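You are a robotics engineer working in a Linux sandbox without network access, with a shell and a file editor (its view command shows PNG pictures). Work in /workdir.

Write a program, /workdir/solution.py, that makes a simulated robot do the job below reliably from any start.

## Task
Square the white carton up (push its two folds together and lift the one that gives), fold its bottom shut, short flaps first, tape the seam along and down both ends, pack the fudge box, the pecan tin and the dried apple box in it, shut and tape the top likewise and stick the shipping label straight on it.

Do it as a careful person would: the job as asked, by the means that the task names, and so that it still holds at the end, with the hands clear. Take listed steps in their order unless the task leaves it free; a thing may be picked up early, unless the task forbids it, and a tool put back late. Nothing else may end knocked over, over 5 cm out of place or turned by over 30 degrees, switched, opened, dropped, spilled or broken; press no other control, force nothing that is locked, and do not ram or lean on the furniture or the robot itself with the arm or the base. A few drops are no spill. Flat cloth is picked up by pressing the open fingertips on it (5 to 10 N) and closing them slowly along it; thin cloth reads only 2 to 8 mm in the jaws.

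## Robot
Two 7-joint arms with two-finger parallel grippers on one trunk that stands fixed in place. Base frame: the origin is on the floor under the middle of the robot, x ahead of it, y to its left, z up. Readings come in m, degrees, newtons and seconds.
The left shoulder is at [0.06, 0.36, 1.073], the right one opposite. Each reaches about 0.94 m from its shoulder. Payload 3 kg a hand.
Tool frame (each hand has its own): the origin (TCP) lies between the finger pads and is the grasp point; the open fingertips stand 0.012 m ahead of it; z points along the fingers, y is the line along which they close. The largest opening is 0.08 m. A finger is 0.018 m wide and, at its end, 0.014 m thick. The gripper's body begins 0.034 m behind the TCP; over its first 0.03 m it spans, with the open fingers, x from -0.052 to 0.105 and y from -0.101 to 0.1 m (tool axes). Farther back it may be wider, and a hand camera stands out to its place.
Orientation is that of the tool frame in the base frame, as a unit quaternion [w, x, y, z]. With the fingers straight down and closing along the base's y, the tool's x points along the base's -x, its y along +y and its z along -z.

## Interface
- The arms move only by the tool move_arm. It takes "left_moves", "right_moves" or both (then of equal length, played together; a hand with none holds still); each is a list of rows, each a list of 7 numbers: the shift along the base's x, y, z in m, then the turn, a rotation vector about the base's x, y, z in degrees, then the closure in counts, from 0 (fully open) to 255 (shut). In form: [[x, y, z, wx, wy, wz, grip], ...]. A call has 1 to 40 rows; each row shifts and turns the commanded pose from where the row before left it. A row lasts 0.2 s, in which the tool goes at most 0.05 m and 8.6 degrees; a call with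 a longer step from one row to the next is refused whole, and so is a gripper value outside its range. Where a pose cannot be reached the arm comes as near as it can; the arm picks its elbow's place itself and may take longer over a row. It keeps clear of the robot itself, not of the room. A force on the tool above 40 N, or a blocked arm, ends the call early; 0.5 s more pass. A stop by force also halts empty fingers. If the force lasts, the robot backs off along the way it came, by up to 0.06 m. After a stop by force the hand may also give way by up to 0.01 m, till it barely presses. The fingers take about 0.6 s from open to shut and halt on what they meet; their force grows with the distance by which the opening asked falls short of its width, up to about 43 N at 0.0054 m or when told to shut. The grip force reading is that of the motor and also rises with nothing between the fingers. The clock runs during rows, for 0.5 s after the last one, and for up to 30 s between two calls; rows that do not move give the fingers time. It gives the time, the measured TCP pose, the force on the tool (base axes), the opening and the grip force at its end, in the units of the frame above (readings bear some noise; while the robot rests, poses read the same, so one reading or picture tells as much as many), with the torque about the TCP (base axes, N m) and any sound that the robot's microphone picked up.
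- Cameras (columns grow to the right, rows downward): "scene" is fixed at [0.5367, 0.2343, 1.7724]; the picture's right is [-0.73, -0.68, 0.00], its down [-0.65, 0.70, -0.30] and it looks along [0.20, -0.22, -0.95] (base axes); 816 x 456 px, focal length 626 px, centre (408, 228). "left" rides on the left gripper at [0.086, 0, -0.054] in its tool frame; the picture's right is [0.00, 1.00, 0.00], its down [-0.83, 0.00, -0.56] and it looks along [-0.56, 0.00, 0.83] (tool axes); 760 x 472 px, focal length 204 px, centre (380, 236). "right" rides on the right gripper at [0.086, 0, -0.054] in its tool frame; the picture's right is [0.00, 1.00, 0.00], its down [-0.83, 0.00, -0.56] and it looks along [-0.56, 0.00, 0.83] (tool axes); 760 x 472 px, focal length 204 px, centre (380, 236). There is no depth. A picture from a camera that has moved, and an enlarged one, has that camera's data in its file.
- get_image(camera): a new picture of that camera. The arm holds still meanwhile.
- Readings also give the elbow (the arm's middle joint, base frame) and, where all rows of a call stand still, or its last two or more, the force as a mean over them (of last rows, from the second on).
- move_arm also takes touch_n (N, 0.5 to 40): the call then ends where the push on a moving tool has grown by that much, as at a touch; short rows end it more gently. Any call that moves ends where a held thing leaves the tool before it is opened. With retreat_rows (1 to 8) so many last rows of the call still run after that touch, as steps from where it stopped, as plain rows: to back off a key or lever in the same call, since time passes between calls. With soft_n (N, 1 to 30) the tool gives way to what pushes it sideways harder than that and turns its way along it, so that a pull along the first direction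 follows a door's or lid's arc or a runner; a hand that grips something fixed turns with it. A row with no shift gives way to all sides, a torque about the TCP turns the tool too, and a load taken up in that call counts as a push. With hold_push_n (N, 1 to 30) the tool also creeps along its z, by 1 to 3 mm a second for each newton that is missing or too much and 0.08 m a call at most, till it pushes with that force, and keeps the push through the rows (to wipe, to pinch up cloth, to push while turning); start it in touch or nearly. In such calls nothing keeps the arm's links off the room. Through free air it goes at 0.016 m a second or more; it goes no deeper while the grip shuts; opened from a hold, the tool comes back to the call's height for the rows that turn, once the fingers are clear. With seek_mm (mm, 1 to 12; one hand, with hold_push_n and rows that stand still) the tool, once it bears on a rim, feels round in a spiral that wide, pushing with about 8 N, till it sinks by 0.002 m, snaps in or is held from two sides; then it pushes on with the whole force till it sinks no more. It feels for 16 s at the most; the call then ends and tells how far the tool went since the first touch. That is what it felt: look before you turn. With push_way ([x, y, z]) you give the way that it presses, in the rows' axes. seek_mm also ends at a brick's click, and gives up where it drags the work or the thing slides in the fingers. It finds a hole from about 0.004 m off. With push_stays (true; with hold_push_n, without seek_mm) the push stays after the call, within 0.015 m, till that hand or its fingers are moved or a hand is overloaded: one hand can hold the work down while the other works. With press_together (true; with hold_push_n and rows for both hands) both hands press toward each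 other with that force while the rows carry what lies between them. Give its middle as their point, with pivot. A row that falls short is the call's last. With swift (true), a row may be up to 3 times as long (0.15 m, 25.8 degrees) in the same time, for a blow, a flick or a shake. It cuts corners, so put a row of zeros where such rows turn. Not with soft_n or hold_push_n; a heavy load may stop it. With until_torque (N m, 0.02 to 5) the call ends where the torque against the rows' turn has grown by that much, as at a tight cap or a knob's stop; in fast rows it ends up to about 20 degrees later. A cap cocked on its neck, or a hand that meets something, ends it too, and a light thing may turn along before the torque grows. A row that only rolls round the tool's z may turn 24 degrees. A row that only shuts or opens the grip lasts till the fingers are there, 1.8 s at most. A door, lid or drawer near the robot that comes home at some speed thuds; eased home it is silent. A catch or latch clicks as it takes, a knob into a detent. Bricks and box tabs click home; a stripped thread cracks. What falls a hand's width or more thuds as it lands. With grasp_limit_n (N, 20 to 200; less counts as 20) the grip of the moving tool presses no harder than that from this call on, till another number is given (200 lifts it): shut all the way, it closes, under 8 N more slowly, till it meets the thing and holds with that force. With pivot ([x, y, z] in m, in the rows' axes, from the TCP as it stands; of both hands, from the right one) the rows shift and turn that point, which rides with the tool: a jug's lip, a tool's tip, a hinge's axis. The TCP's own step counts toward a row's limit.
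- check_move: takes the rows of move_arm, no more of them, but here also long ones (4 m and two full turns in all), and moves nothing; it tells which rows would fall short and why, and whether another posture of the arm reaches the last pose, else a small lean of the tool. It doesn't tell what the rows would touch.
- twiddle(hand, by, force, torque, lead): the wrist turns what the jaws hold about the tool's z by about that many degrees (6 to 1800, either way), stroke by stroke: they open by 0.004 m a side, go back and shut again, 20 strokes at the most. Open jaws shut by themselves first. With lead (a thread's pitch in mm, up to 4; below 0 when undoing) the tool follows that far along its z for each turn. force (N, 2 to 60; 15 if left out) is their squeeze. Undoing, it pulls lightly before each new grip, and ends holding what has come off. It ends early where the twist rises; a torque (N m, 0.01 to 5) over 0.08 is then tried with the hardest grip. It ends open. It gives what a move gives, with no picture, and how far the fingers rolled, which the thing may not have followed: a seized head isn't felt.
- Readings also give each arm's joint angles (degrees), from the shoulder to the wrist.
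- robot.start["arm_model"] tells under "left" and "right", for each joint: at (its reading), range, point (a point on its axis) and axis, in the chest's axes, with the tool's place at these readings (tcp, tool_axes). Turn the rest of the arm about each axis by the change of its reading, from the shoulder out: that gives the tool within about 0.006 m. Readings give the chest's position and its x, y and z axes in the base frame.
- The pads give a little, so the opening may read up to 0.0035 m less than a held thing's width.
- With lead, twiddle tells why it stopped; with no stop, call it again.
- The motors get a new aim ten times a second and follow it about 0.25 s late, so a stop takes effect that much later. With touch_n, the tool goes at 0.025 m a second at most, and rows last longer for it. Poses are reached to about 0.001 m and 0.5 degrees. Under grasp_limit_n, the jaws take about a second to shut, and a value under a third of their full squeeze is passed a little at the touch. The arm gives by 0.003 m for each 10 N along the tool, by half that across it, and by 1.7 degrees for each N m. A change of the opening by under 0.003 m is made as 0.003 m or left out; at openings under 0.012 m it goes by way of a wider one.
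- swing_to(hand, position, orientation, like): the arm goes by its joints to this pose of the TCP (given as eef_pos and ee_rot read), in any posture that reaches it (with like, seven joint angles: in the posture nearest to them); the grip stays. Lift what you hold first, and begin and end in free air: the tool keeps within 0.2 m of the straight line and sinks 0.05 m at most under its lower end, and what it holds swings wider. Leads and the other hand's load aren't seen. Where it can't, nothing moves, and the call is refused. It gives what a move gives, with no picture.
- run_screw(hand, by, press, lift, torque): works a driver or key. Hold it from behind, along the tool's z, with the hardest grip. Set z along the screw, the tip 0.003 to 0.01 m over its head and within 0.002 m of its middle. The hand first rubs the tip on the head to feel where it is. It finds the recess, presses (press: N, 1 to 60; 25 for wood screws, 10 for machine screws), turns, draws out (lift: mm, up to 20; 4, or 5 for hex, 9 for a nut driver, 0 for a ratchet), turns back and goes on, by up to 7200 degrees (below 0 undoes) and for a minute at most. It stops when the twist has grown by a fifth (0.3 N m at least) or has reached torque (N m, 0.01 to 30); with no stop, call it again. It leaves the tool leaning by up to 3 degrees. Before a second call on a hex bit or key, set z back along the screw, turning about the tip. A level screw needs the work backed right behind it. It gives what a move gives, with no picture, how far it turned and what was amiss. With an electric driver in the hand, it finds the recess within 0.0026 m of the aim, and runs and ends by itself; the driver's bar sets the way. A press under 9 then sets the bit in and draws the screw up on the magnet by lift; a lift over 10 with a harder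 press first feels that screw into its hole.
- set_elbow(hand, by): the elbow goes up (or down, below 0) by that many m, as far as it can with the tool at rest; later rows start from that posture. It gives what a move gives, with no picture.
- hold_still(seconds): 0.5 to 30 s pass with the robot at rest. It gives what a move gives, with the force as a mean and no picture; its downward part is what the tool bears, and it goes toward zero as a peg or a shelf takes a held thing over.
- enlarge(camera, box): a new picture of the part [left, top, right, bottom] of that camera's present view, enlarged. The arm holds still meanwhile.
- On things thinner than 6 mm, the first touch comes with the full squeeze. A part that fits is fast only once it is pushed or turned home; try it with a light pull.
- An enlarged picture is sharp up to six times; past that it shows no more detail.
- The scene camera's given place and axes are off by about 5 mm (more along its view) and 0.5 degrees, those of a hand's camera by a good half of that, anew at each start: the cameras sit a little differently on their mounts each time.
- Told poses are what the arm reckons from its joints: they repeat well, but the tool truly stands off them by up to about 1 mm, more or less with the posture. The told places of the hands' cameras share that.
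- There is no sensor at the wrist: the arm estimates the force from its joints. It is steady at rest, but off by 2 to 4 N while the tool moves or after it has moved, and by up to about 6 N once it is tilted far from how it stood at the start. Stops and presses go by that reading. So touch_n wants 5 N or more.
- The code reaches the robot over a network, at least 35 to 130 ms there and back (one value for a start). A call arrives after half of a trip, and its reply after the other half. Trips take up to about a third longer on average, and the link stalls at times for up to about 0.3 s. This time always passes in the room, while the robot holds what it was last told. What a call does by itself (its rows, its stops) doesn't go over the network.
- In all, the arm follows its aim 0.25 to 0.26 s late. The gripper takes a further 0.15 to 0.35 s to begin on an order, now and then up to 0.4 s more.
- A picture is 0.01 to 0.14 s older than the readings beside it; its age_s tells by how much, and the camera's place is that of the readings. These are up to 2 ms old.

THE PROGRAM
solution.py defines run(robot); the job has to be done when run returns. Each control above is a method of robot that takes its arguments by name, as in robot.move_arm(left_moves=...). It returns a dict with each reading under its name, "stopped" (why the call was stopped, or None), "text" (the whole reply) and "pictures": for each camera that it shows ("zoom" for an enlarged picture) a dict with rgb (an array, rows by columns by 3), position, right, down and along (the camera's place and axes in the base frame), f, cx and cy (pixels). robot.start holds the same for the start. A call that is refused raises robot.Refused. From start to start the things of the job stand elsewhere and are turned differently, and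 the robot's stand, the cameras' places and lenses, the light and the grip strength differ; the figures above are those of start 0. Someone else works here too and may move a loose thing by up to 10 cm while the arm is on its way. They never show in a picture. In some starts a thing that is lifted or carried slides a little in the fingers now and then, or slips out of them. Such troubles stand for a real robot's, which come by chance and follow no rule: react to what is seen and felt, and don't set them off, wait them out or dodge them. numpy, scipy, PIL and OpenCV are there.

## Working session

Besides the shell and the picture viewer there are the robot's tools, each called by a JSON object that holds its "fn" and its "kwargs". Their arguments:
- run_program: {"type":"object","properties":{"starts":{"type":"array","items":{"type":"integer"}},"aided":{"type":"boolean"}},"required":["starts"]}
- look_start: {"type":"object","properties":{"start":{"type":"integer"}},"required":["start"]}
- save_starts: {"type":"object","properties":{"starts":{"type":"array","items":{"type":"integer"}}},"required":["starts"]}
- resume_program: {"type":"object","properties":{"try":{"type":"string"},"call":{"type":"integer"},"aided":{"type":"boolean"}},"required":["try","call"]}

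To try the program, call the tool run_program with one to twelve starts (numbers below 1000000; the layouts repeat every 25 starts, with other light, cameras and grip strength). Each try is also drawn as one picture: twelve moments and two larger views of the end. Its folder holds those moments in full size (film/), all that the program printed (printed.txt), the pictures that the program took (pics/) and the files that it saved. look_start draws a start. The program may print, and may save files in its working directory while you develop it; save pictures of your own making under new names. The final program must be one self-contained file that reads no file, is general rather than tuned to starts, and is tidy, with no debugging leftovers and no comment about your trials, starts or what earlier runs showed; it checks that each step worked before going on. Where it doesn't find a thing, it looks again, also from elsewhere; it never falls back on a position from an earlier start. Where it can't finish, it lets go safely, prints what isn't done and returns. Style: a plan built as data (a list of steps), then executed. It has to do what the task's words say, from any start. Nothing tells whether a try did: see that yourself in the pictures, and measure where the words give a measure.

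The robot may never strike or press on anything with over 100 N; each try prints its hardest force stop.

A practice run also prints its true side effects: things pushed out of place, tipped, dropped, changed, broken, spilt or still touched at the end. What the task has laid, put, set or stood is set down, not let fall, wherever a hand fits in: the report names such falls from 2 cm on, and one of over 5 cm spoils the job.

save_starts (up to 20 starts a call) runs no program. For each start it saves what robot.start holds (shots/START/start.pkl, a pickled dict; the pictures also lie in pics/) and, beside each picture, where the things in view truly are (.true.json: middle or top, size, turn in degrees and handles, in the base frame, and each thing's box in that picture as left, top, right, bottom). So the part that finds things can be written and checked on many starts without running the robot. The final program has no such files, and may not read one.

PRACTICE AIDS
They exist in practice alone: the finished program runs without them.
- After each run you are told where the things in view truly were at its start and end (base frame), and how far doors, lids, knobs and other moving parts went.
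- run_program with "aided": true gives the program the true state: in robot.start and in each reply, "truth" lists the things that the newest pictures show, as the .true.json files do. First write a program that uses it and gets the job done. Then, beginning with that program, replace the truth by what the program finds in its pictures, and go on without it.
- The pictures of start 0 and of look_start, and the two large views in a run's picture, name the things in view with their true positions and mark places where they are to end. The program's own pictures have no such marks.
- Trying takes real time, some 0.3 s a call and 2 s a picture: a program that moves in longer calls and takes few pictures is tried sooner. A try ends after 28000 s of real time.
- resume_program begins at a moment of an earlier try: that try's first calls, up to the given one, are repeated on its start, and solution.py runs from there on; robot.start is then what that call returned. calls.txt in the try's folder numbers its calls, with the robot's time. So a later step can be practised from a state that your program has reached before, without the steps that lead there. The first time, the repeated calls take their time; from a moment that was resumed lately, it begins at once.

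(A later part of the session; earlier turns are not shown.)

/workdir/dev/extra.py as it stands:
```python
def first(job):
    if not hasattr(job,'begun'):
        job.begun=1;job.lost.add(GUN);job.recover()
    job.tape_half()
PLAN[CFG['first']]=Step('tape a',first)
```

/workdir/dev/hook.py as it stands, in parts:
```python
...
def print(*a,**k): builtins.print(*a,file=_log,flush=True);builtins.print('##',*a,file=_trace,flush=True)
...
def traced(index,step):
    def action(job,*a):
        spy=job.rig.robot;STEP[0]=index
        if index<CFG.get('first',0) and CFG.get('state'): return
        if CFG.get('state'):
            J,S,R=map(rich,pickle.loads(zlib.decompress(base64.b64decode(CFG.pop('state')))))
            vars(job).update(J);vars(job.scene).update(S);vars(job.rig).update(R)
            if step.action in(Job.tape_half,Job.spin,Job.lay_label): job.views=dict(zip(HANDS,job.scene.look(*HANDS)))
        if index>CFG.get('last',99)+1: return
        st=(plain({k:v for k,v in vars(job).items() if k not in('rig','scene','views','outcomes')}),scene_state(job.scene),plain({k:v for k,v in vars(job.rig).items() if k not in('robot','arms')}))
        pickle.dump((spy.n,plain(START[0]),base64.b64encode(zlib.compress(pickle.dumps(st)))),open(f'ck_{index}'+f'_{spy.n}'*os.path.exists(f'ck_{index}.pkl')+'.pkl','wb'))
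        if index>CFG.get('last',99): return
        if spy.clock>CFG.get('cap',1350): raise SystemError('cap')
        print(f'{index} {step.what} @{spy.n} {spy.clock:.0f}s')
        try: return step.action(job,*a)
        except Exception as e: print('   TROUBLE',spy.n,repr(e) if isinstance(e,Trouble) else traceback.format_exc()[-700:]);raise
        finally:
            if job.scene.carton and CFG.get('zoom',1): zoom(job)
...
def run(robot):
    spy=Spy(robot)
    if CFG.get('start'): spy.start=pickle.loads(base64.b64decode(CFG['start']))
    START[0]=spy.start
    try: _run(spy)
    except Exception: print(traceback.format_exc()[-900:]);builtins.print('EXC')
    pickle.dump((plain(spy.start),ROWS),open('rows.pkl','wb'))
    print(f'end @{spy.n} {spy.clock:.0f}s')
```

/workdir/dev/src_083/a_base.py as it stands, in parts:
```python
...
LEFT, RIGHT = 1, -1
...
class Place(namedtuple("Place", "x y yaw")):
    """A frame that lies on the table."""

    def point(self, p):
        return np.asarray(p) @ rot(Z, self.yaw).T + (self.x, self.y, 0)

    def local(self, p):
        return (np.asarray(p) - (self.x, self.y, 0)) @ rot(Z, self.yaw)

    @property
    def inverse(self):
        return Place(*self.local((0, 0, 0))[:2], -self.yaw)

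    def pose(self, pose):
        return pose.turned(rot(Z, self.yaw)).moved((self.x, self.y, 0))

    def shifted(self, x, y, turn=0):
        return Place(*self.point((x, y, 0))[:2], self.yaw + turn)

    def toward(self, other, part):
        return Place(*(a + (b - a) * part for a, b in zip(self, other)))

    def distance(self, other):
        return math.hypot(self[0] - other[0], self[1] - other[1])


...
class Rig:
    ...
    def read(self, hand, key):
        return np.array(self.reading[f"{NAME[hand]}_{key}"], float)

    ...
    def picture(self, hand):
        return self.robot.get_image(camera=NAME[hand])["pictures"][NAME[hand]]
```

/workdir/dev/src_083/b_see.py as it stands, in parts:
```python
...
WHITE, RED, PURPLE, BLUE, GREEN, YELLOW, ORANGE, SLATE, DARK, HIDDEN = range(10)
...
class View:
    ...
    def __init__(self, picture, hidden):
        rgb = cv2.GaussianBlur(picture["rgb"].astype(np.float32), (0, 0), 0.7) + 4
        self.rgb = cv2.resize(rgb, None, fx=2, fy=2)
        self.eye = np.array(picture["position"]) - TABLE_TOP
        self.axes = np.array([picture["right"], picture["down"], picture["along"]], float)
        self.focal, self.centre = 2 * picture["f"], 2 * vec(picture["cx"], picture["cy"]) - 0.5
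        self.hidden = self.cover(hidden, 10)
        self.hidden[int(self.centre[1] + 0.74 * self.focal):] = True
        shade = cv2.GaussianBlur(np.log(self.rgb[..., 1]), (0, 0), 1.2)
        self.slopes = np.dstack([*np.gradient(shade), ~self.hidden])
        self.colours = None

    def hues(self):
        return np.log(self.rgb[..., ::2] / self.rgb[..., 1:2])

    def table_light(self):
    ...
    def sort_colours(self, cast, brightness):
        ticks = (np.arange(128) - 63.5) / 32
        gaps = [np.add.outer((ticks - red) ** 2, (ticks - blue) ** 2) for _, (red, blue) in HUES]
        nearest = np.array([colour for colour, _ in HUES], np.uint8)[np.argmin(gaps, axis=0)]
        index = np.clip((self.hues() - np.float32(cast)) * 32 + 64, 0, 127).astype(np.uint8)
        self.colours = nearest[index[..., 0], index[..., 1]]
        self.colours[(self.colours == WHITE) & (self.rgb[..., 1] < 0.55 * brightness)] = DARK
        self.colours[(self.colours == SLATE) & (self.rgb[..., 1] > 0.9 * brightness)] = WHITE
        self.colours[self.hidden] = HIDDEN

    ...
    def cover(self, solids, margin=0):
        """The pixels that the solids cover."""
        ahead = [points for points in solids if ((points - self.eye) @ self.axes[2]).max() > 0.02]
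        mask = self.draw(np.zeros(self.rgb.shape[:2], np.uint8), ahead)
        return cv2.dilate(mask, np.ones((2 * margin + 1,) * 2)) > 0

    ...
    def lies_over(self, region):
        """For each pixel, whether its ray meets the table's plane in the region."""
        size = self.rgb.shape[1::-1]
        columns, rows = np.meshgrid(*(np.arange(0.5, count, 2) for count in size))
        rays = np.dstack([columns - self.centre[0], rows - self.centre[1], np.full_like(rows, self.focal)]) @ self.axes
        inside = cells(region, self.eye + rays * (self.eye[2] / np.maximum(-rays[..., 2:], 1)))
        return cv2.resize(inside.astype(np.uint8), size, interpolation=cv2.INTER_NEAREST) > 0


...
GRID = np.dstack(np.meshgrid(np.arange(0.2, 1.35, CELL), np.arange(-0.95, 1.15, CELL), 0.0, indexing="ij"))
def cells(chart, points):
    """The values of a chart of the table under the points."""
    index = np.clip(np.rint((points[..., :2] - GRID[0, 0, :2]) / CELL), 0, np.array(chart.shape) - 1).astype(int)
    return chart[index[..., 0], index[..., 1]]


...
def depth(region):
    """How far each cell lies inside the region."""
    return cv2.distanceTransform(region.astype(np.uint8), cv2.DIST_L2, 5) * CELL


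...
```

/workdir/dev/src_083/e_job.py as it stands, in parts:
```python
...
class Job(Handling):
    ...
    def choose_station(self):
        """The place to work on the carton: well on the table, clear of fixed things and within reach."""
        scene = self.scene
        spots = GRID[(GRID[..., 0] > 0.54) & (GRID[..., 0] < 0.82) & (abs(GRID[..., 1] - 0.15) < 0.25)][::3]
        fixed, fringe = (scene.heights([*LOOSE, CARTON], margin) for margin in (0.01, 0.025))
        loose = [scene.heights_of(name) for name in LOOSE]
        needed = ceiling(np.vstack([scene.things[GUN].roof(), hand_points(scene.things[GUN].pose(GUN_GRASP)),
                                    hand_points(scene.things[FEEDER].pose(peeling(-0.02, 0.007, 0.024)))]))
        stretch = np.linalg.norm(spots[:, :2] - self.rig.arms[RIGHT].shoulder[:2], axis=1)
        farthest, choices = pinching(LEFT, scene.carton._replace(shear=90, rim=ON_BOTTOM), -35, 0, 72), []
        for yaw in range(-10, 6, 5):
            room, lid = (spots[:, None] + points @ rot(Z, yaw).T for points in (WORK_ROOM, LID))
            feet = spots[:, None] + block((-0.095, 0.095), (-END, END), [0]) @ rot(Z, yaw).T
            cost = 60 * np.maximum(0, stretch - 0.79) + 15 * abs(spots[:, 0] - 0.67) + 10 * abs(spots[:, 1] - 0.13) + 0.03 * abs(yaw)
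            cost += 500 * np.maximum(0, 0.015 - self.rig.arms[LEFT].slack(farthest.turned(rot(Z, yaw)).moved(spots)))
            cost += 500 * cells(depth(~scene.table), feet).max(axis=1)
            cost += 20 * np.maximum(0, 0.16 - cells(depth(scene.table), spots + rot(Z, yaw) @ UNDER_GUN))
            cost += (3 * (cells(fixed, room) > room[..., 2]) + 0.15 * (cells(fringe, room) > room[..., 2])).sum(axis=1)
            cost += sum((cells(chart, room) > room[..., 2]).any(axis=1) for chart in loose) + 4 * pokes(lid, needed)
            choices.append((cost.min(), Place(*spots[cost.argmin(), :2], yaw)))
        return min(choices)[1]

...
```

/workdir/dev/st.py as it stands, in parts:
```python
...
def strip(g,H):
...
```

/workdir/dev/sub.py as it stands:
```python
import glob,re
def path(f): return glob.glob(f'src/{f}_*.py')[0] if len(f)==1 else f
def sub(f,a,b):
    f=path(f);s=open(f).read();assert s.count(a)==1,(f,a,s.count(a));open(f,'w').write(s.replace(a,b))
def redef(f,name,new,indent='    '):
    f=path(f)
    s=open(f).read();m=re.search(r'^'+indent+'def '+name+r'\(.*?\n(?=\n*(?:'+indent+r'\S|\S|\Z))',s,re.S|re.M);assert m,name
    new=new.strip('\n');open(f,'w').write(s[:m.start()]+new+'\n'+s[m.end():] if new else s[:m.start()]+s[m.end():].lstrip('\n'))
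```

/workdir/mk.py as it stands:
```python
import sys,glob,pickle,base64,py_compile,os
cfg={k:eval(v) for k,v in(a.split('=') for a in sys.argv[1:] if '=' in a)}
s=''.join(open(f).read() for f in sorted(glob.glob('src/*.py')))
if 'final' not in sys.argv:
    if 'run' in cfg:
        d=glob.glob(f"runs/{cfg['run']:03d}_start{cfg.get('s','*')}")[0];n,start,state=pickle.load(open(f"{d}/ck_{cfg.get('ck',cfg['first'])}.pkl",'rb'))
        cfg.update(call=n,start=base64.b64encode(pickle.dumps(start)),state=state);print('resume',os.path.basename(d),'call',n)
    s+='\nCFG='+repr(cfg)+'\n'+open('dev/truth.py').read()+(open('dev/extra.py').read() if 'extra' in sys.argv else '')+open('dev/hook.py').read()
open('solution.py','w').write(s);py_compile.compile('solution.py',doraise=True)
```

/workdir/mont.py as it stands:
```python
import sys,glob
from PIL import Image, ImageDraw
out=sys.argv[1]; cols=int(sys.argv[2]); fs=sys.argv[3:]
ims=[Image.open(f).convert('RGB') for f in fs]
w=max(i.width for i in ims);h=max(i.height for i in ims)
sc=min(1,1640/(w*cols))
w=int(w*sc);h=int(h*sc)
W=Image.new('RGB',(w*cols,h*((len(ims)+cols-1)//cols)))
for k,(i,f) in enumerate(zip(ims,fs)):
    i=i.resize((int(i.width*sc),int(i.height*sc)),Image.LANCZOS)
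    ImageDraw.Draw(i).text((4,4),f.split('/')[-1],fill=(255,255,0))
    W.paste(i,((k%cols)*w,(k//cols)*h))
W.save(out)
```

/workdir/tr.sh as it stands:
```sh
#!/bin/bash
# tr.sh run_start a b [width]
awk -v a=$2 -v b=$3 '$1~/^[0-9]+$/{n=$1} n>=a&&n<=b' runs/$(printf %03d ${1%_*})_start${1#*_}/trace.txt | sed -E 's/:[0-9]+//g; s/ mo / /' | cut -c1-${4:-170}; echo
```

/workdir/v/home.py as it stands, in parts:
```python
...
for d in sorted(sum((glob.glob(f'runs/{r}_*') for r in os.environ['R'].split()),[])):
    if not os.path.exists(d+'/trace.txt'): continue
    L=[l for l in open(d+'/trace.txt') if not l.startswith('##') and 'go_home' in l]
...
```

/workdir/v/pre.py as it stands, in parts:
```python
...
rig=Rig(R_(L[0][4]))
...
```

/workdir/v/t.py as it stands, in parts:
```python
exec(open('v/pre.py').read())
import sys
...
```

View /workdir/runs/083_start311/film.png

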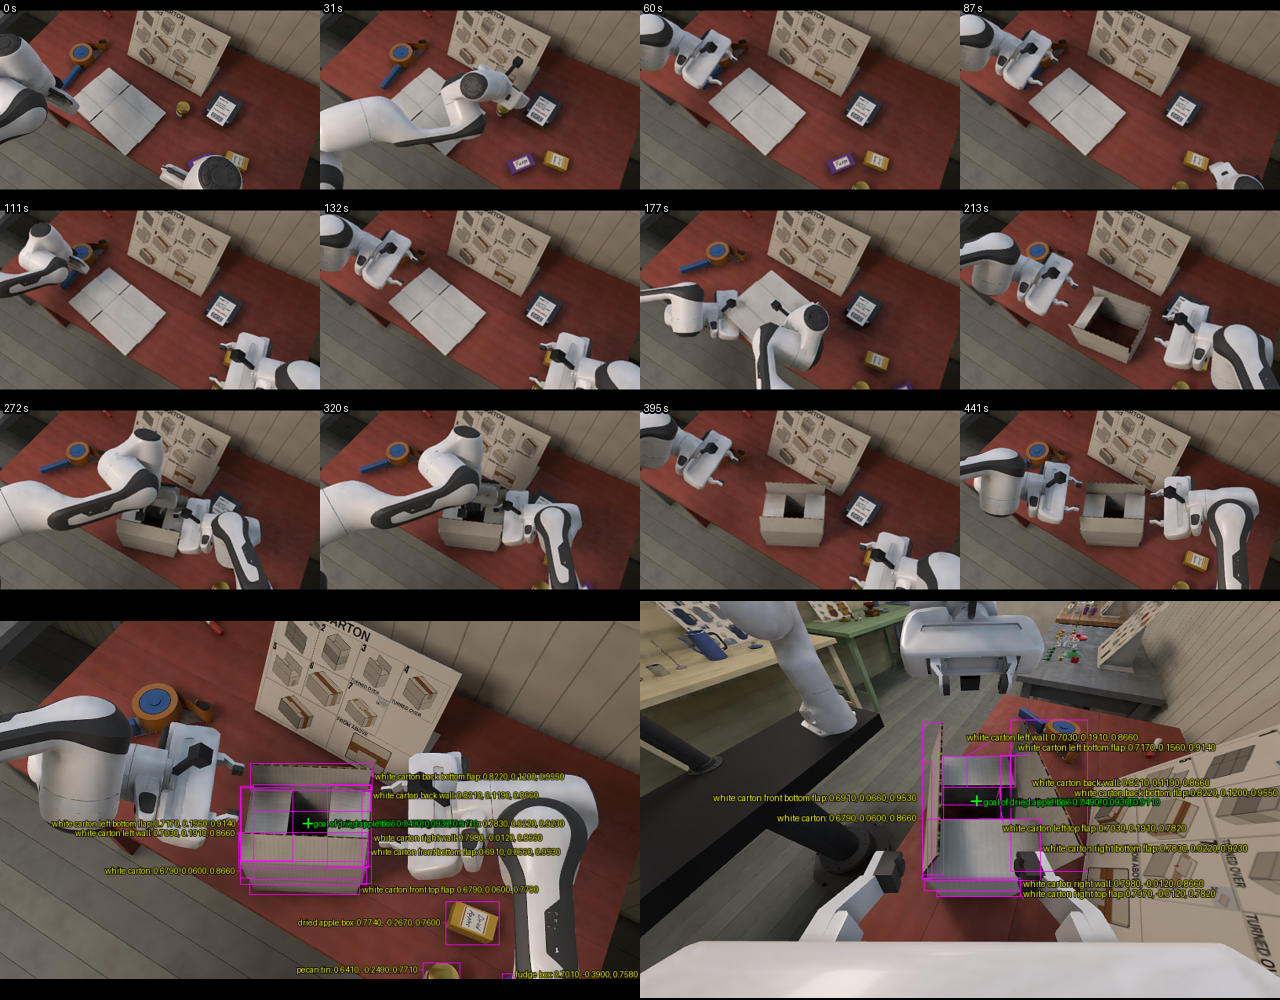

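```bash
cd /workdir; python3 - <<'E'
exec(open('dev/sub.py').read())
sub('e','''        spots = GRID[(GRID[..., 0] > 0.54) & (GRID[..., 0] < 0.82) & (abs(GRID[..., 1] - 0.15) < 0.25)][::3]
''','''        middle = GRID[(GRID[..., 0] > 0.54) & (GRID[..., 0] < 0.82) & (abs(GRID[..., 1] - 0.15) < 0.25)][::3]
        inland, offside = depth(scene.table), depth(~scene.table)
''')
sub('e','''        stretch = np.linalg.norm(spots[:, :2] - self.rig.arms[RIGHT].shoulder[:2], axis=1)
''','')
sub('e','''        for yaw in range(-10, 6, 5):
''','''        for spots, yaw in product(np.array_split(middle, 30), range(-10, 6, 5)):
            stretch = np.linalg.norm(spots[:, :2] - self.rig.arms[RIGHT].shoulder[:2], axis=1)
''')
sub('e','cells(depth(~scene.table), feet)','cells(offside, feet)')
sub('e','cells(depth(scene.table), spots +','cells(inland, spots +')
sub('b','''        rgb = cv2.GaussianBlur(picture["rgb"].astype(np.float32), (0, 0), 0.7) + 4
        self.rgb = cv2.resize(rgb, None, fx=2, fy=2)
''','''        self.smoothed = cv2.GaussianBlur(picture["rgb"].astype(np.float32), (0, 0), 0.7) + 4
        self.shape = 2 * np.array(self.smoothed.shape[:2])
''')
sub('b','''    def hues(self):
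        return np.log(self.rgb[..., ::2] / self.rgb[..., 1:2])
''','''    @property
    def rgb(self):
        """The picture at twice its size, at which all pixels are counted."""
        return cv2.resize(self.smoothed, None, fx=2, fy=2)

    def hues(self):
        rgb = self.rgb
        return np.log(rgb[..., ::2] / rgb[..., 1:2])
''')
sub('b','''        self.colours[(self.colours == WHITE) & (self.rgb[..., 1] < 0.55 * brightness)] = DARK
        self.colours[(self.colours == SLATE) & (self.rgb[..., 1] > 0.9 * brightness)] = WHITE
''','''        shade = self.rgb[..., 1] / brightness
        self.colours[(self.colours == WHITE) & (shade < 0.55)] = DARK
        self.colours[(self.colours == SLATE) & (shade > 0.9)] = WHITE
''')
sub('b','np.zeros(self.rgb.shape[:2], np.uint8)','np.zeros(self.shape, np.uint8)')
sub('b','size = self.rgb.shape[1::-1]','size = self.hidden.shape[::-1]')
s=open('dev/hook.py').read()
s=s.replace("print(f'{index} {step.what} @{spy.n} {spy.clock:.0f}s')","print(f'{index} {step.what} @{spy.n} {spy.clock:.0f}s')").replace("print(f'end @{spy.n} {spy.clock:.0f}s')","import resource;print(f'end @{spy.n} {spy.clock:.0f}s {resource.getrusage(0).ru_maxrss//1024}MB')")
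open('dev/hook.py','w').write(s)
E
grep -n "\.rgb" src/*.py; python3 v/mem.py runs/083_start309; python3 mk.py truth=0 tol=15 fmax=32 cap=330 zoom=0 last=5
```

```text
src/b_see.py:193:        shade = cv2.GaussianBlur(np.log(self.rgb[..., 1]), (0, 0), 1.2)
src/b_see.py:203:        rgb = self.rgb
src/b_see.py:209:        hues, bright = self.hues()[::4, ::4][seen], self.rgb[::4, ::4, 0][seen]
src/b_see.py:220:        shade = self.rgb[..., 1] / brightness
src/b_see.py:555:            rows = np.vstack([view.sample(view.rgb[..., 1] * ~view.hidden, lines) for view in views])
base (90, 90)
__init__ [23, 41] (139, 139) 0.1
table_light [22, 60] (163, 163) 0.1
mount_error [22, 22] (163, 163) 0.3
sort_colours [23, 61] (163, 163) 0.0
__init__ [46, 64] (168, 168) 0.0
table_light [45, 84] (196, 196) 0.1
mount_error [45, 46] (196, 196) 0.3
sort_colours [47, 85] (196, 196) 0.0
chart_table [47, 53] (196, 196) 0.0
seek_flat_carton [47, 97] (186, 204) 1.6
seek [47, 83] (189, 204) 1.3
seek [47, 72] (189, 204) 0.2
seek [47, 72] (189, 204) 0.1
seek [47, 72] (189, 204) 0.3
seek [47, 83] (189, 204) 1.7
chart_clutter [47, 54] (189, 204) 0.0
choose_station [47, 59] (189, 204) 2.2
Place(x=np.float64(0.6600000000000004), y=np.float64(0.1250000000000011), yaw=-5) (np.float64(0.7381250000000005), np.float64(0.13875000000000098), np.float64(-14.625)) [array([ 0.776,  0.544, -4.   ]), array([  0.586,  -0.223, -83.875]), array([ 0.806, -0.273,  0.   ]), array([  0.697,  -0.268, -80.125]), array([ 0.832, -0.152, -0.25 ])]
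```

{"fn": "run_program", "kwargs": {"starts": [311], "aided": true}}

```text
start 311: the program ran to its end; ended at 310 s after 141 calls; force stops 0; side effects: none; picture: runs/084_start311/film.png
truly, at the start (base frame, m): fudge box middle [0.7, -0.147, 0.758], turned -40.0 degrees; white carton inside top [0.729, 0.366, 0.818], turned -104.0 degrees; pecan tin middle [0.871, 0.015, 0.771], turned -132.0 degrees; dried apple box middle [0.774, -0.267, 0.76], turned -175.0 degrees; shipping label middle [0.924, -0.132, 0.815], turned -98.0 degrees; white carton front bottom flap middle [0.686, 0.376, 0.742], turned to 0.0 degrees (shut 90.0, open 0.0); white carton back bottom flap middle [0.65, 0.231, 0.751], turned to 0.0 degrees (shut 90.0, open 0.0); white carton left bottom flap middle [0.698, 0.41, 0.748], turned to 0.0 degrees (shut 90.0, open 0.0); white carton right bottom flap middle [0.646, 0.196, 0.744], turned to -0.0 degrees (shut 90.0, open 0.0); white carton left wall middle [0.781, 0.389, 0.748], turned to 2.0 degrees (shut 90.0, open 0.0); white carton back wall middle [0.736, 0.21, 0.751], turned to 178.0 degrees (shut 90.0, open 0.0); white carton right wall middle [0.728, 0.175, 0.744], turned to 2.0 degrees (shut 90.0, open 0.0); white carton left top flap middle [0.863, 0.369, 0.748], turned to 0.0 degrees (shut 90.0, open 0.0); white carton front top flap middle [0.859, 0.334, 0.742], turned to 0.0 degrees (shut 90.0, open 0.0); white carton back top flap middle [0.823, 0.188, 0.751], turned to 0.0 degrees (shut 90.0, open 0.0); white carton right top flap middle [0.81, 0.155, 0.744], turned to -0.0 degrees (shut 90.0, open 0.0)
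truly, at the end (base frame, m): white carton middle [0.636, 0.089, 0.866], turned -80.0 degrees; fudge box middle [0.64, -0.23, 0.758], turned -40.0 degrees; white carton inside top [0.712, 0.103, 0.911], turned -80.0 degrees; pecan tin middle [0.882, -0.31, 0.771], turned -131.0 degrees; dried apple box middle [0.774, -0.267, 0.76], turned -175.0 degrees; shipping label middle [0.924, -0.132, 0.815], turned -98.0 degrees; white carton left bottom flap middle [0.698, 0.172, 0.914], turned to 88.6 degrees (shut 90.0, open 0.0); white carton left wall middle [0.693, 0.21, 0.866], turned to 87.4 degrees (shut 90.0, open 0.0); white carton right bottom flap middle [0.727, 0.027, 0.914], turned to 88.6 degrees (shut 90.0, open 0.0); white carton right wall middle [0.732, -0.01, 0.866], turned to 87.4 degrees (shut 90.0, open 0.0); white carton back bottom flap middle [0.763, 0.105, 0.945], turned to 43.3 degrees (shut 90.0, open 0.0); white carton front bottom flap middle [0.662, 0.094, 0.945], turned to 43.5 degrees (shut 90.0, open 0.0); white carton left top flap middle [0.693, 0.21, 0.782], turned to -0.1 degrees (shut 90.0, open 0.0); white carton back wall middle [0.789, 0.11, 0.866], turned to 92.6 degrees (shut 90.0, open 0.0); white carton right top flap middle [0.732, -0.01, 0.782], turned to 0.1 degrees (shut 90.0, open 0.0); white carton back top flap middle [0.789, 0.11, 0.778], turned to 0.1 degrees (shut 90.0, open 0.0)
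truly, parts that move: white carton front bottom flap turns from 90 (shut) to 0 (open) degrees: 0 at the start, -3.1 to 88.3 on the way, 43.5 at the end; white carton back bottom flap turns from 90 (shut) to 0 (open) degrees: 0 at the start, -2.6 to 88.3 on the way, 43.3 at the end; white carton left bottom flap turns from 90 (shut) to 0 (open) degrees: 0 at the start, 0 to 108.4 on the way, 88.6 at the end; white carton right bottom flap turns from 90 (shut) to 0 (open) degrees: -0 at the start, -0 to 106.7 on the way, 88.6 at the end; white carton left wall turns from 90 (shut) to 0 (open) degrees: 2 at the start, 2 to 94 on the way, 87.4 at the end; white carton back wall turns from 90 (shut) to 0 (open) degrees: 178 at the start, 86 to 178 on the way, 92.6 at the end; white carton right wall turns from 90 (shut) to 0 (open) degrees: 2 at the start, 2 to 94 on the way, 87.4 at the end; white carton left top flap turns from 90 (shut) to 0 (open) degrees: 0 at the start, -0.1 to 0 on the way, -0.1 at the end
```

```bash
cd /workdir; cut -c1-170 runs/084_start311/log.txt; ./tr.sh 84_311 70 141 170 | grep -v "##"; python3 mont.py v/a.png 2 runs/083_start311/pics/{087,088,095,100,115,116}*.png
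```

```text
0 find the things @0 0s
    carton 3 [  0.754   0.283 -14.   ] [2 0 0 0 0] lying err [2 2 1 0 0 0 0 0]  
    see tape gun [0.901 0.569 0.562 0.    0.    0.    0.   ]
    see 3 fudge box [2 0 -1]  
    see 3 pecan tin [-2 2 0]  
    see 3 dried apple box [1 3 1]  
    see label feeder [ 0.927 -0.133 -8.75   0.     0.     0.     0.   ]
1 make room @3 3s
    see 12 pecan tin [1 -1 0]  
    see 17 pecan tin [2 -1 0]   MOVED [-27 -48] 0
    see 22 pecan tin [-0 -1 0]  
    see 38 fudge box [-1 -1 -0]  
    see 50 tape gun [-1 1 1]  
    carton 69 [  0.738   0.281 -14.162] [2 0 0 0 -0] lying err [2 1 1 0 8 -2 -3 0] [0.73 0.   0.01] 
    carton 76 [  0.721   0.281 -14.162] [2 0 0 0 -0] lying err [2 1 1 0 8 -2 -3 0] [0.72 0.   0.01] 
2 square the carton up @76 174s
    carton 90 [  0.708   0.215 -14.534] [85 -2 -0 49 -0] lying err [2 2 -0 -0 9 -5 1 -1] [0.74 0.   0.01] 
3 stand it bottom up @90 214s
    carton 101 [0.709 0.096 5.125] [84 -3 -1 49 -0]  err [-1 1 1 -0 3 -3 0 -1] [0.63 0.01 0.01] 
4 fold the bottom's short flaps @101 234s
    carton 108 [0.713 0.102 8.202] [87 -1 -1 60 106]  err [-0 2 1 -0 2 -1 -2 -1] [0.56 0.   0.  ] 
    carton 113 [0.714 0.101 9.547] [87 -1 -1 92 91]  err [-0 -0 -0 -1 1 4 -1 -1] [0.48 0.   0.  ] 
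5 fold the bottom's long flaps @113 260s
    carton 141 [ 0.712  0.1   10.053] [87 44 43 89 89]  err [1 0 -0 -1 -0 -1 2 2] [0.76 0.01 0.  ] 
The carton is packed, taped and labelled.
end @141 310s 264MB
70 167s travel<drag |l p[734 256 42] w69.9 F[-1 -0 -1] q[-4 48 14 94 -17 41 96] 
71 169s drag<clear_table |l p[736 256 25] w70.1 F[-6 1 13] q[-3 50 14 92 -17 40 95] 
72 170s drag<clear_table |l p[718 256 24] w69.5 F[6 0 10] q[-3 47 14 97 -17 37 96] 
73 171s drag<clear_table |l p[714 257 46] w69.9 F[-1 1 -2] q[-4 44 14 99 -16 38 96] 
74 174s travel<go_home |l p[733 348 300] w80.0 F[-2 -2 -0] q[-44 36 38 93 46 72 64] 
77 181s travel<square_up |l p[772 486 31] w30.6 F[-1 0 0] q[-22 59 14 72 1 56 61] |r p[675 76 35] w29.1 F[-1 2 1] q[39 55 -5 83 35 31 112] 
78 183s square_up |l p[773 486 14] w30.6 F[-4 0 6] q[-23 62 15 71 -1 56 62] |r p[675 76 16] w29.1 F[-1 3 1] q[38 57 -5 82 35 30 111] 
79 187s square_up |l p[769 473 14] w30.4 F[3 12 1] q[-23 60 15 74 -1 53 63] |r p[681 92 34] w29.1 F[-5 -9 0] q[40 58 -6 78 34 33 114] 
80 194s square_up |l p[739 347 31] w30.6 F[-1 8 -1] q[-32 74 33 64 22 79 54] |r p[680 96 162] w29.1 F[-1 1 9] q[44 44 -12 83 32 42 118] 
81 196s square_up |r p[681 95 162] w69.2 F[1 -1 10] q[43 44 -12 83 33 42 117] 
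82 197s square_up |r p[681 96 162] w69.2 F[-1 -1 20] q[43 44 -11 83 33 42 117] 
83 200s square_up |l p[635 374 98] w0.0 F[-2 -0 0] q[-55 52 41 106 39 65 44] |r p[681 96 162] w69.2 F[-1 -1 20] q[43 44 -11 83 33 42 117] 
84 205s square_up |l p[671 286 98] w0.0 F[-6 5 -2] q[-60 60 61 120 84 22 19] |r p[684 92 162] w69.3 F[2 -8 21] q[43 44 -12 83 33 41 118] 
85 208s square_up |l p[618 376 98] w0.0 F[-1 -2 -1] q[-58 52 42 110 38 64 43] |r p[684 94 162] w69.5 F[4 -2 21] q[43 44 -11 83 33 41 117] 
86 209s square_up |r p[676 84 181] w69.7 F[0 3 1] q[44 41 -12 86 32 43 117] 
87 212s travel<go_home |l p[734 349 299] w79.4 F[-1 -1 0] q[-50 40 47 93 39 69 68] |r p[657 -160 300] w79.8 F[-0 1 -1] q[5 20 -2 107 69 77 55] 
88 214s sw go_home<observe |r p[657 -161 300] w79.8 F[-0 1 -1] q[-37 27 46 109 53 64 61] 
91 220s travel<stand_up |l p[588 346 154] w50.5 F[1 -1 1] q[-84 58 65 135 77 41 -73] 
92 221s travel<stand_up |l p[588 344 154] w50.5 F[1 -0 0] q[-84 58 65 135 77 41 -73] 
93 222s travel<stand_up |l p[586 345 155] w50.5 F[1 -2 -1] q[-85 58 65 136 77 41 -74] 
94 223s stand_up |l p[615 303 155] w50.5 F[-1 0 -1] q[-78 62 66 132 82 37 -77] 
95 225s pinch<stand_up |l p[615 303 155] w3.2 F[-0 -0 1] q[-78 62 66 132 82 37 -77] 
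96 230s stand_up |l p[776 162 245] w3.2 F[-2 0 -1] q[-16 40 32 86 24 51 88] 
97 231s stand_up |l p[776 162 245] w30.2 F[-1 0 -0] q[-16 40 32 86 24 51 88] 
98 232s stand_up |l p[773 200 290] w30.2 F[-1 -0 -2] q[-20 36 32 86 25 57 88] 
99 234s travel<go_home |l p[733 347 300] w80.0 F[-2 0 -0] q[-45 37 40 93 45 72 65] 
102 239s fold_short_flaps |l p[694 232 302] w50.0 F[-0 -3 -1] q[-44 29 47 108 59 62 59] |r p[726 -79 301] w50.2 F[-2 2 -1] q[-23 42 44 90 50 61 68] 
103 240s fold_short_flaps |l p[697 198 222] w50.0 F[-1 0 1] q[-39 39 46 108 58 53 53] |r p[723 -44 221] w50.2 F[-0 2 0] q[-18 50 42 89 50 55 62] 
104 243s fold_short_flaps |l p[700 178 177] w50.0 F[-0 -2 7] q[-36 45 45 106 58 50 50] 
105 247s fold_short_flaps |r p[716 17 180] w50.2 F[-0 3 9] q[-12 57 43 85 49 49 61] 
106 248s fold_short_flaps |l p[692 241 264] w50.0 F[-2 -2 -1] q[-39 28 42 109 52 57 62] 
107 250s travel<go_home |l p[732 349 300] w80.0 F[-1 -1 -1] q[-44 36 39 93 45 72 65] 
109 254s fold_short_flaps |l p[710 124 250] w80.0 F[-2 1 -0] q[-5 47 36 66 -16 89 37] 
110 256s fold_short_flaps |l p[713 104 187] w80.0 F[-2 2 2] q[-2 52 34 66 -17 83 38] 
111 258s fold_short_flaps |r p[719 -61 217] w50.2 F[-0 2 0] q[-20 51 42 88 47 59 62] 
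112 260s travel<go_home |r p[657 -160 299] w80.0 F[0 2 -0] q[-36 26 45 109 54 64 60] 
114 263s fold_long_flaps |r p[659 -42 234] w52.4 F[1 1 -1] q[-27 49 49 101 61 62 50] 
115 264s fold_long_flaps |r p[652 -3 234] w49.0 F[0 -1 0] q[-24 50 50 100 63 58 49] 
116 266s pinch<fold_long_flaps |r p[652 -3 234] w3.2 F[1 -1 0] q[-24 50 50 100 63 58 49] 
117 268s fold_long_flaps |r p[689 3 222] w3.2 F[-2 -0 1] q[-16 56 42 86 60 66 93] 
118 270s fold_long_flaps |l p[743 109 283] w50.0 F[-1 0 -1] q[10 64 30 26 -17 108 33] 
119 273s fold_long_flaps |r p[707 6 201] w3.4 F[0 0 3] q[14 54 -0 76 88 90 118] 
120 274s fold_long_flaps |l p[728 118 282] w50.0 F[-2 1 -0] q[4 49 25 54 -8 95 25] 
121 277s sw fold_long_flaps |l p[732 290 304] w50.0 F[-1 -0 -1] q[-36 29 34 100 52 63 66] 
122 278s fold_long_flaps |l p[732 290 304] w50.0 F[-1 -0 -1] q[-36 29 34 100 52 63 66] 
123 280s fold_long_flaps |l p[771 245 236] w50.0 F[-2 -2 -1] q[-35 50 38 89 65 67 56] 
124 282s fold_long_flaps |l p[777 205 234] w50.0 F[-2 -1 0] q[-31 51 39 89 66 64 56] 
125 284s pinch<fold_long_flaps |l p[778 206 235] w3.2 F[-1 -1 0] q[-31 52 39 88 66 64 55] 
126 288s fold_long_flaps |l p[719 196 199] w4.2 F[5 1 14] q[-43 51 49 106 73 54 -34] 
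127 289s fold_long_flaps |l p[730 197 216] w3.2 F[-0 -1 -1] q[-40 49 47 103 72 56 -8] |r p[696 3 220] w3.2 F[-1 -1 -2] q[14 49 0 82 87 87 95] 
128 290s fold_long_flaps |r p[696 5 220] w30.2 F[0 0 -2] q[14 48 0 82 88 87 94] 
129 292s fold_long_flaps |r p[700 -41 224] w30.2 F[-0 2 -0] q[10 47 -1 85 86 90 89] 
130 294s fold_long_flaps |r p[720 11 265] w79.8 F[-1 2 1] q[25 39 -8 80 67 69 63] 
131 295s fold_long_flaps |r p[720 11 265] w79.8 F[-1 1 0] q[25 39 -8 80 67 69 63] 
132 296s fold_long_flaps |r p[722 11 260] w79.8 F[-0 1 -1] q[25 40 -8 80 67 69 68] 
133 298s fold_long_flaps |r p[728 12 228] w80.0 F[-1 1 4] q[24 44 -7 78 67 68 67] 
134 299s fold_long_flaps |l p[729 197 215] w30.2 F[-1 -2 -1] q[-40 49 47 103 72 56 -8] 
135 301s fold_long_flaps |l p[726 241 219] w30.2 F[-1 -3 -1] q[-43 47 45 103 69 61 -1] 
136 303s fold_long_flaps |r p[729 12 195] w30.0 F[-1 2 9] q[25 47 -8 77 70 68 64] 
137 305s fold_long_flaps |r p[728 12 270] w50.2 F[-1 2 0] q[25 41 -9 77 66 70 70] 
138 307s travel<go_home |l p[733 349 300] w79.8 F[-1 -1 -1] q[-39 35 32 92 50 74 63] |r p[657 -160 300] w80.0 F[-0 1 0] q[15 21 -14 107 72 80 54] 
139 310s sw go_home<observe |r p[657 -160 300] w80.0 F[0 2 -2] q[-37 27 46 109 54 64 61] 
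Traceback (most recent call last):
  File "/workdir/mont.py", line 4, in <module>
    ims=[Image.open(f).convert('RGB') for f in fs]
         ~~~~~~~~~~^^^
FileNotFoundError: [Errno 2] No such file or directory: 'runs/083_start311/pics/087*.png'
```

View /workdir/v/a.png

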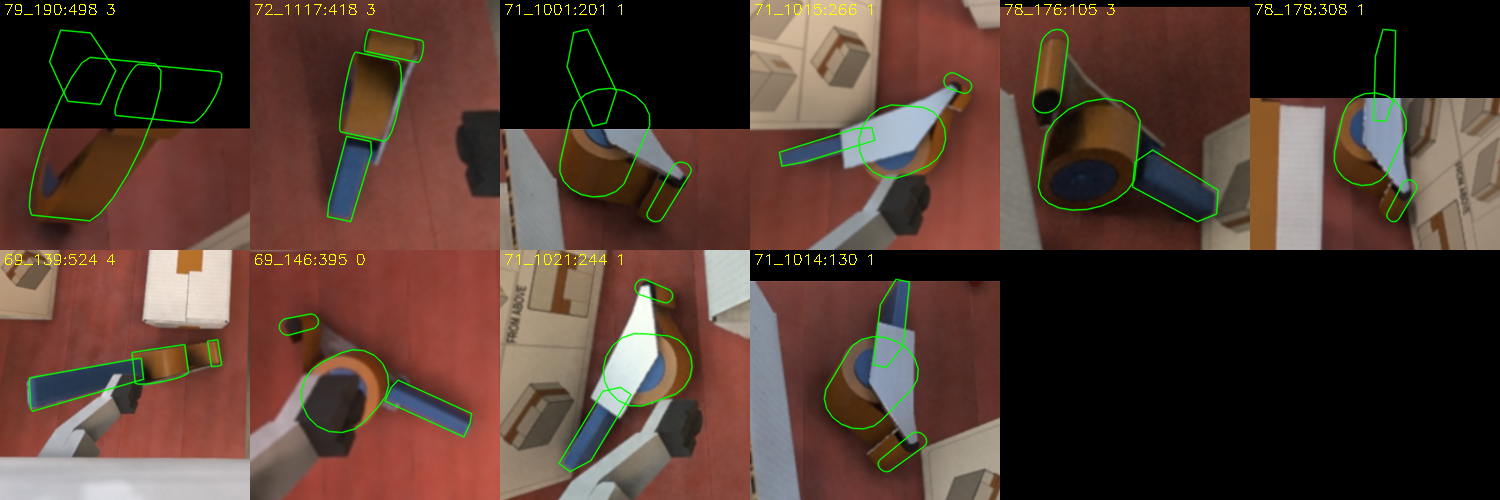

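```bash
cd /workdir; ls runs/083_start311/pics | tr '\n' ' ' | cut -c1-400; echo; cat > v/stretch.py <<'E'
exec(open('v/pre.py').read())
import re,collections
print(rig.arms[1].low,rig.arms[1].high,rig.arms[-1].low,rig.arms[-1].high)
D=collections.defaultdict(list)
for f in sorted(glob.glob('runs/07[89]*/trace.txt')+glob.glob('runs/08*/trace.txt')+glob.glob('runs/07[1-3]*/trace.txt')):
    src=open(f.replace('trace.txt','solution.py')).read().split('\n')
    for l in open(f):
        if l[0]=='#': continue
        w=l.split()
        if len(w)<4 or ':' not in w[3]: continue
        sites=[x.split(':') for x in w[3].split('<')];site=sites[-1] if sites[0][0] in('travel','pinch','feel') else sites[0]
        for h,q in re.findall(r'\|(.) .*?q\[(.*?)\]',l):
            q=np.array(q.split(),float);D[site[0],src[int(site[1])-1].strip()[:70],h].append((q[3],f[5:-10].replace('start','')))
for k,v in sorted(D.items(),key=lambda kv:min(kv[1])):
    v.sort()
    if v[0][0]<42: print(k,len(v),[int(a) for a,_ in v[:6]],v[0][1])
E
python3 v/stretch.py
```

```text
000_left.json 000_left.png 000_right.json 000_right.png 000_scene.json 000_scene.png 002_left.json 002_left.png 003_right.json 003_right.png 015_left.json 015_left.png 018_left.json 018_left.png 037_right.json 037_right.png 039_right.json 039_right.png 056_left.json 056_left.png 059_left.json 059_left.png 079_left.json 079_left.png 080_right.json 080_right.png 099_left.json 099_left.png 100_right.

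[-162.  -97. -162.    8. -162.  -31. -207.] [162.  97. 162. 172. 162. 177. 117.] [-162.  -97. -162.    8. -162.  -31. -207.] [162.  97. 162. 172. 162. 177. 117.]
('approach', 'rig.move(things[name], {hold.hand: [hold.grasp.backed(0.025).moved(0.0', 'l') 578 [20, 26, 26, 38, 45, 48] 071_1001
('let_go', 'rig.grip([hand], min(OPEN, rig.opening(hand) + 0.02))', 'l') 240 [20, 24, 25, 25, 25, 26] 071_1001
('let_go', 'rig.shift(hand, max(0, 0.3 - rig.aim[hand].p[2]) * Z)', 'l') 240 [24, 24, 25, 25, 25, 26] 071_1001
('take', 'rig.move(thing, {hand: [grasp.backed(0.025), grasp]}, 0.007)', 'l') 573 [24, 34, 40, 42, 43, 43] 071_1021
('lookouts', 'self.travel(BASE, {hand: pose.moved((x, y + hand * apart, z)) for hand', 'l') 255 [24, 25, 25, 66, 66, 67] 072_1117
('take', 'rig.grip([hand], 0, grasp_limit_n=200 if name == GUN else 20)', 'l') 257 [25, 40, 48, 49, 50, 51] 071_1021
('go_home', 'self.travel(BASE, goals, 0.2)', 'l') 2370 [26, 29, 48, 56, 56, 56] 072_1117
('let_go', 'rig.move(BASE, {hand: [rig.aim[hand].backed(0.045)]}, 0.015)', 'l') 158 [26, 37, 43, 46, 58, 59] 078_178
('fold_long_flaps', 'rig.move(BASE, {LEFT: [rig.aim[LEFT].backed(0.11).jaws(0.05)]}, 0.03)', 'l') 120 [26, 39, 45, 48, 49, 51] 084_311
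('take', 'rig.move(thing, {hand: [grasp.jaws(0)] * (1 if neat else 8)}, grasp_li', 'l') 307 [34, 42, 43, 43, 44, 46] 079_187
('take', 'rig.move(thing, {hand: [grasp.backed(0.025), grasp]}, 0.007)', 'r') 452 [36, 37, 38, 39, 44, 44] 071_1002
('take', 'rig.grip([hand], 0, grasp_limit_n=200 if name == GUN else 20)', 'r') 35 [37, 37, 45, 46, 52, 57] 071_1002
('pack', 'rig.move(place, {hand: [loose.moved((0.22 - down.p[2]) * Z)]}, 0.025)', 'r') 131 [37, 37, 37, 37, 42, 42] 073_156
('pack', 'rig.grip([hand], loose.w)', 'r') 131 [38, 38, 38, 41, 42, 42] 073_156
('take', 'rig.move(thing, {hand: [grasp.jaws(0)] * (1 if neat else 8)}, grasp_li', 'r') 417 [38, 39, 44, 44, 45, 46] 078_177
('lower', 'rig.move(BASE, {hand: [pose.jaws(0)]}, 0.005, touch_n=20)', 'r') 199 [38, 39, 39, 40, 42, 42] 079_188
('take', 'rig.shift(hand, 0.02 * Z, 0.01)', 'l') 561 [39, 45, 47, 47, 48, 49] 079_187
('square_up', 'rig.move(place, both(lambda side: stages[side][:3]), 0.003)', 'r') 73 [41, 49, 53, 54, 54, 55] 073_156
('spin', 'rig.move(place, {side: [at(side, first, 0.015)] for side in HANDS}, 0.', 'l') 191 [41, 48, 50, 52, 54, 54] 073_161
('set_down', 'rig.grip([hand], grasp.w)', 'l') 414 [41, 43, 43, 43, 43, 44] 078_186
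('carry', 'self.rig.fly(BASE, {hand: way + [goal.jaws(0)]}, direct=name == GUN)', 'r') 586 [41, 42, 42, 43, 43, 43] 082_213
```

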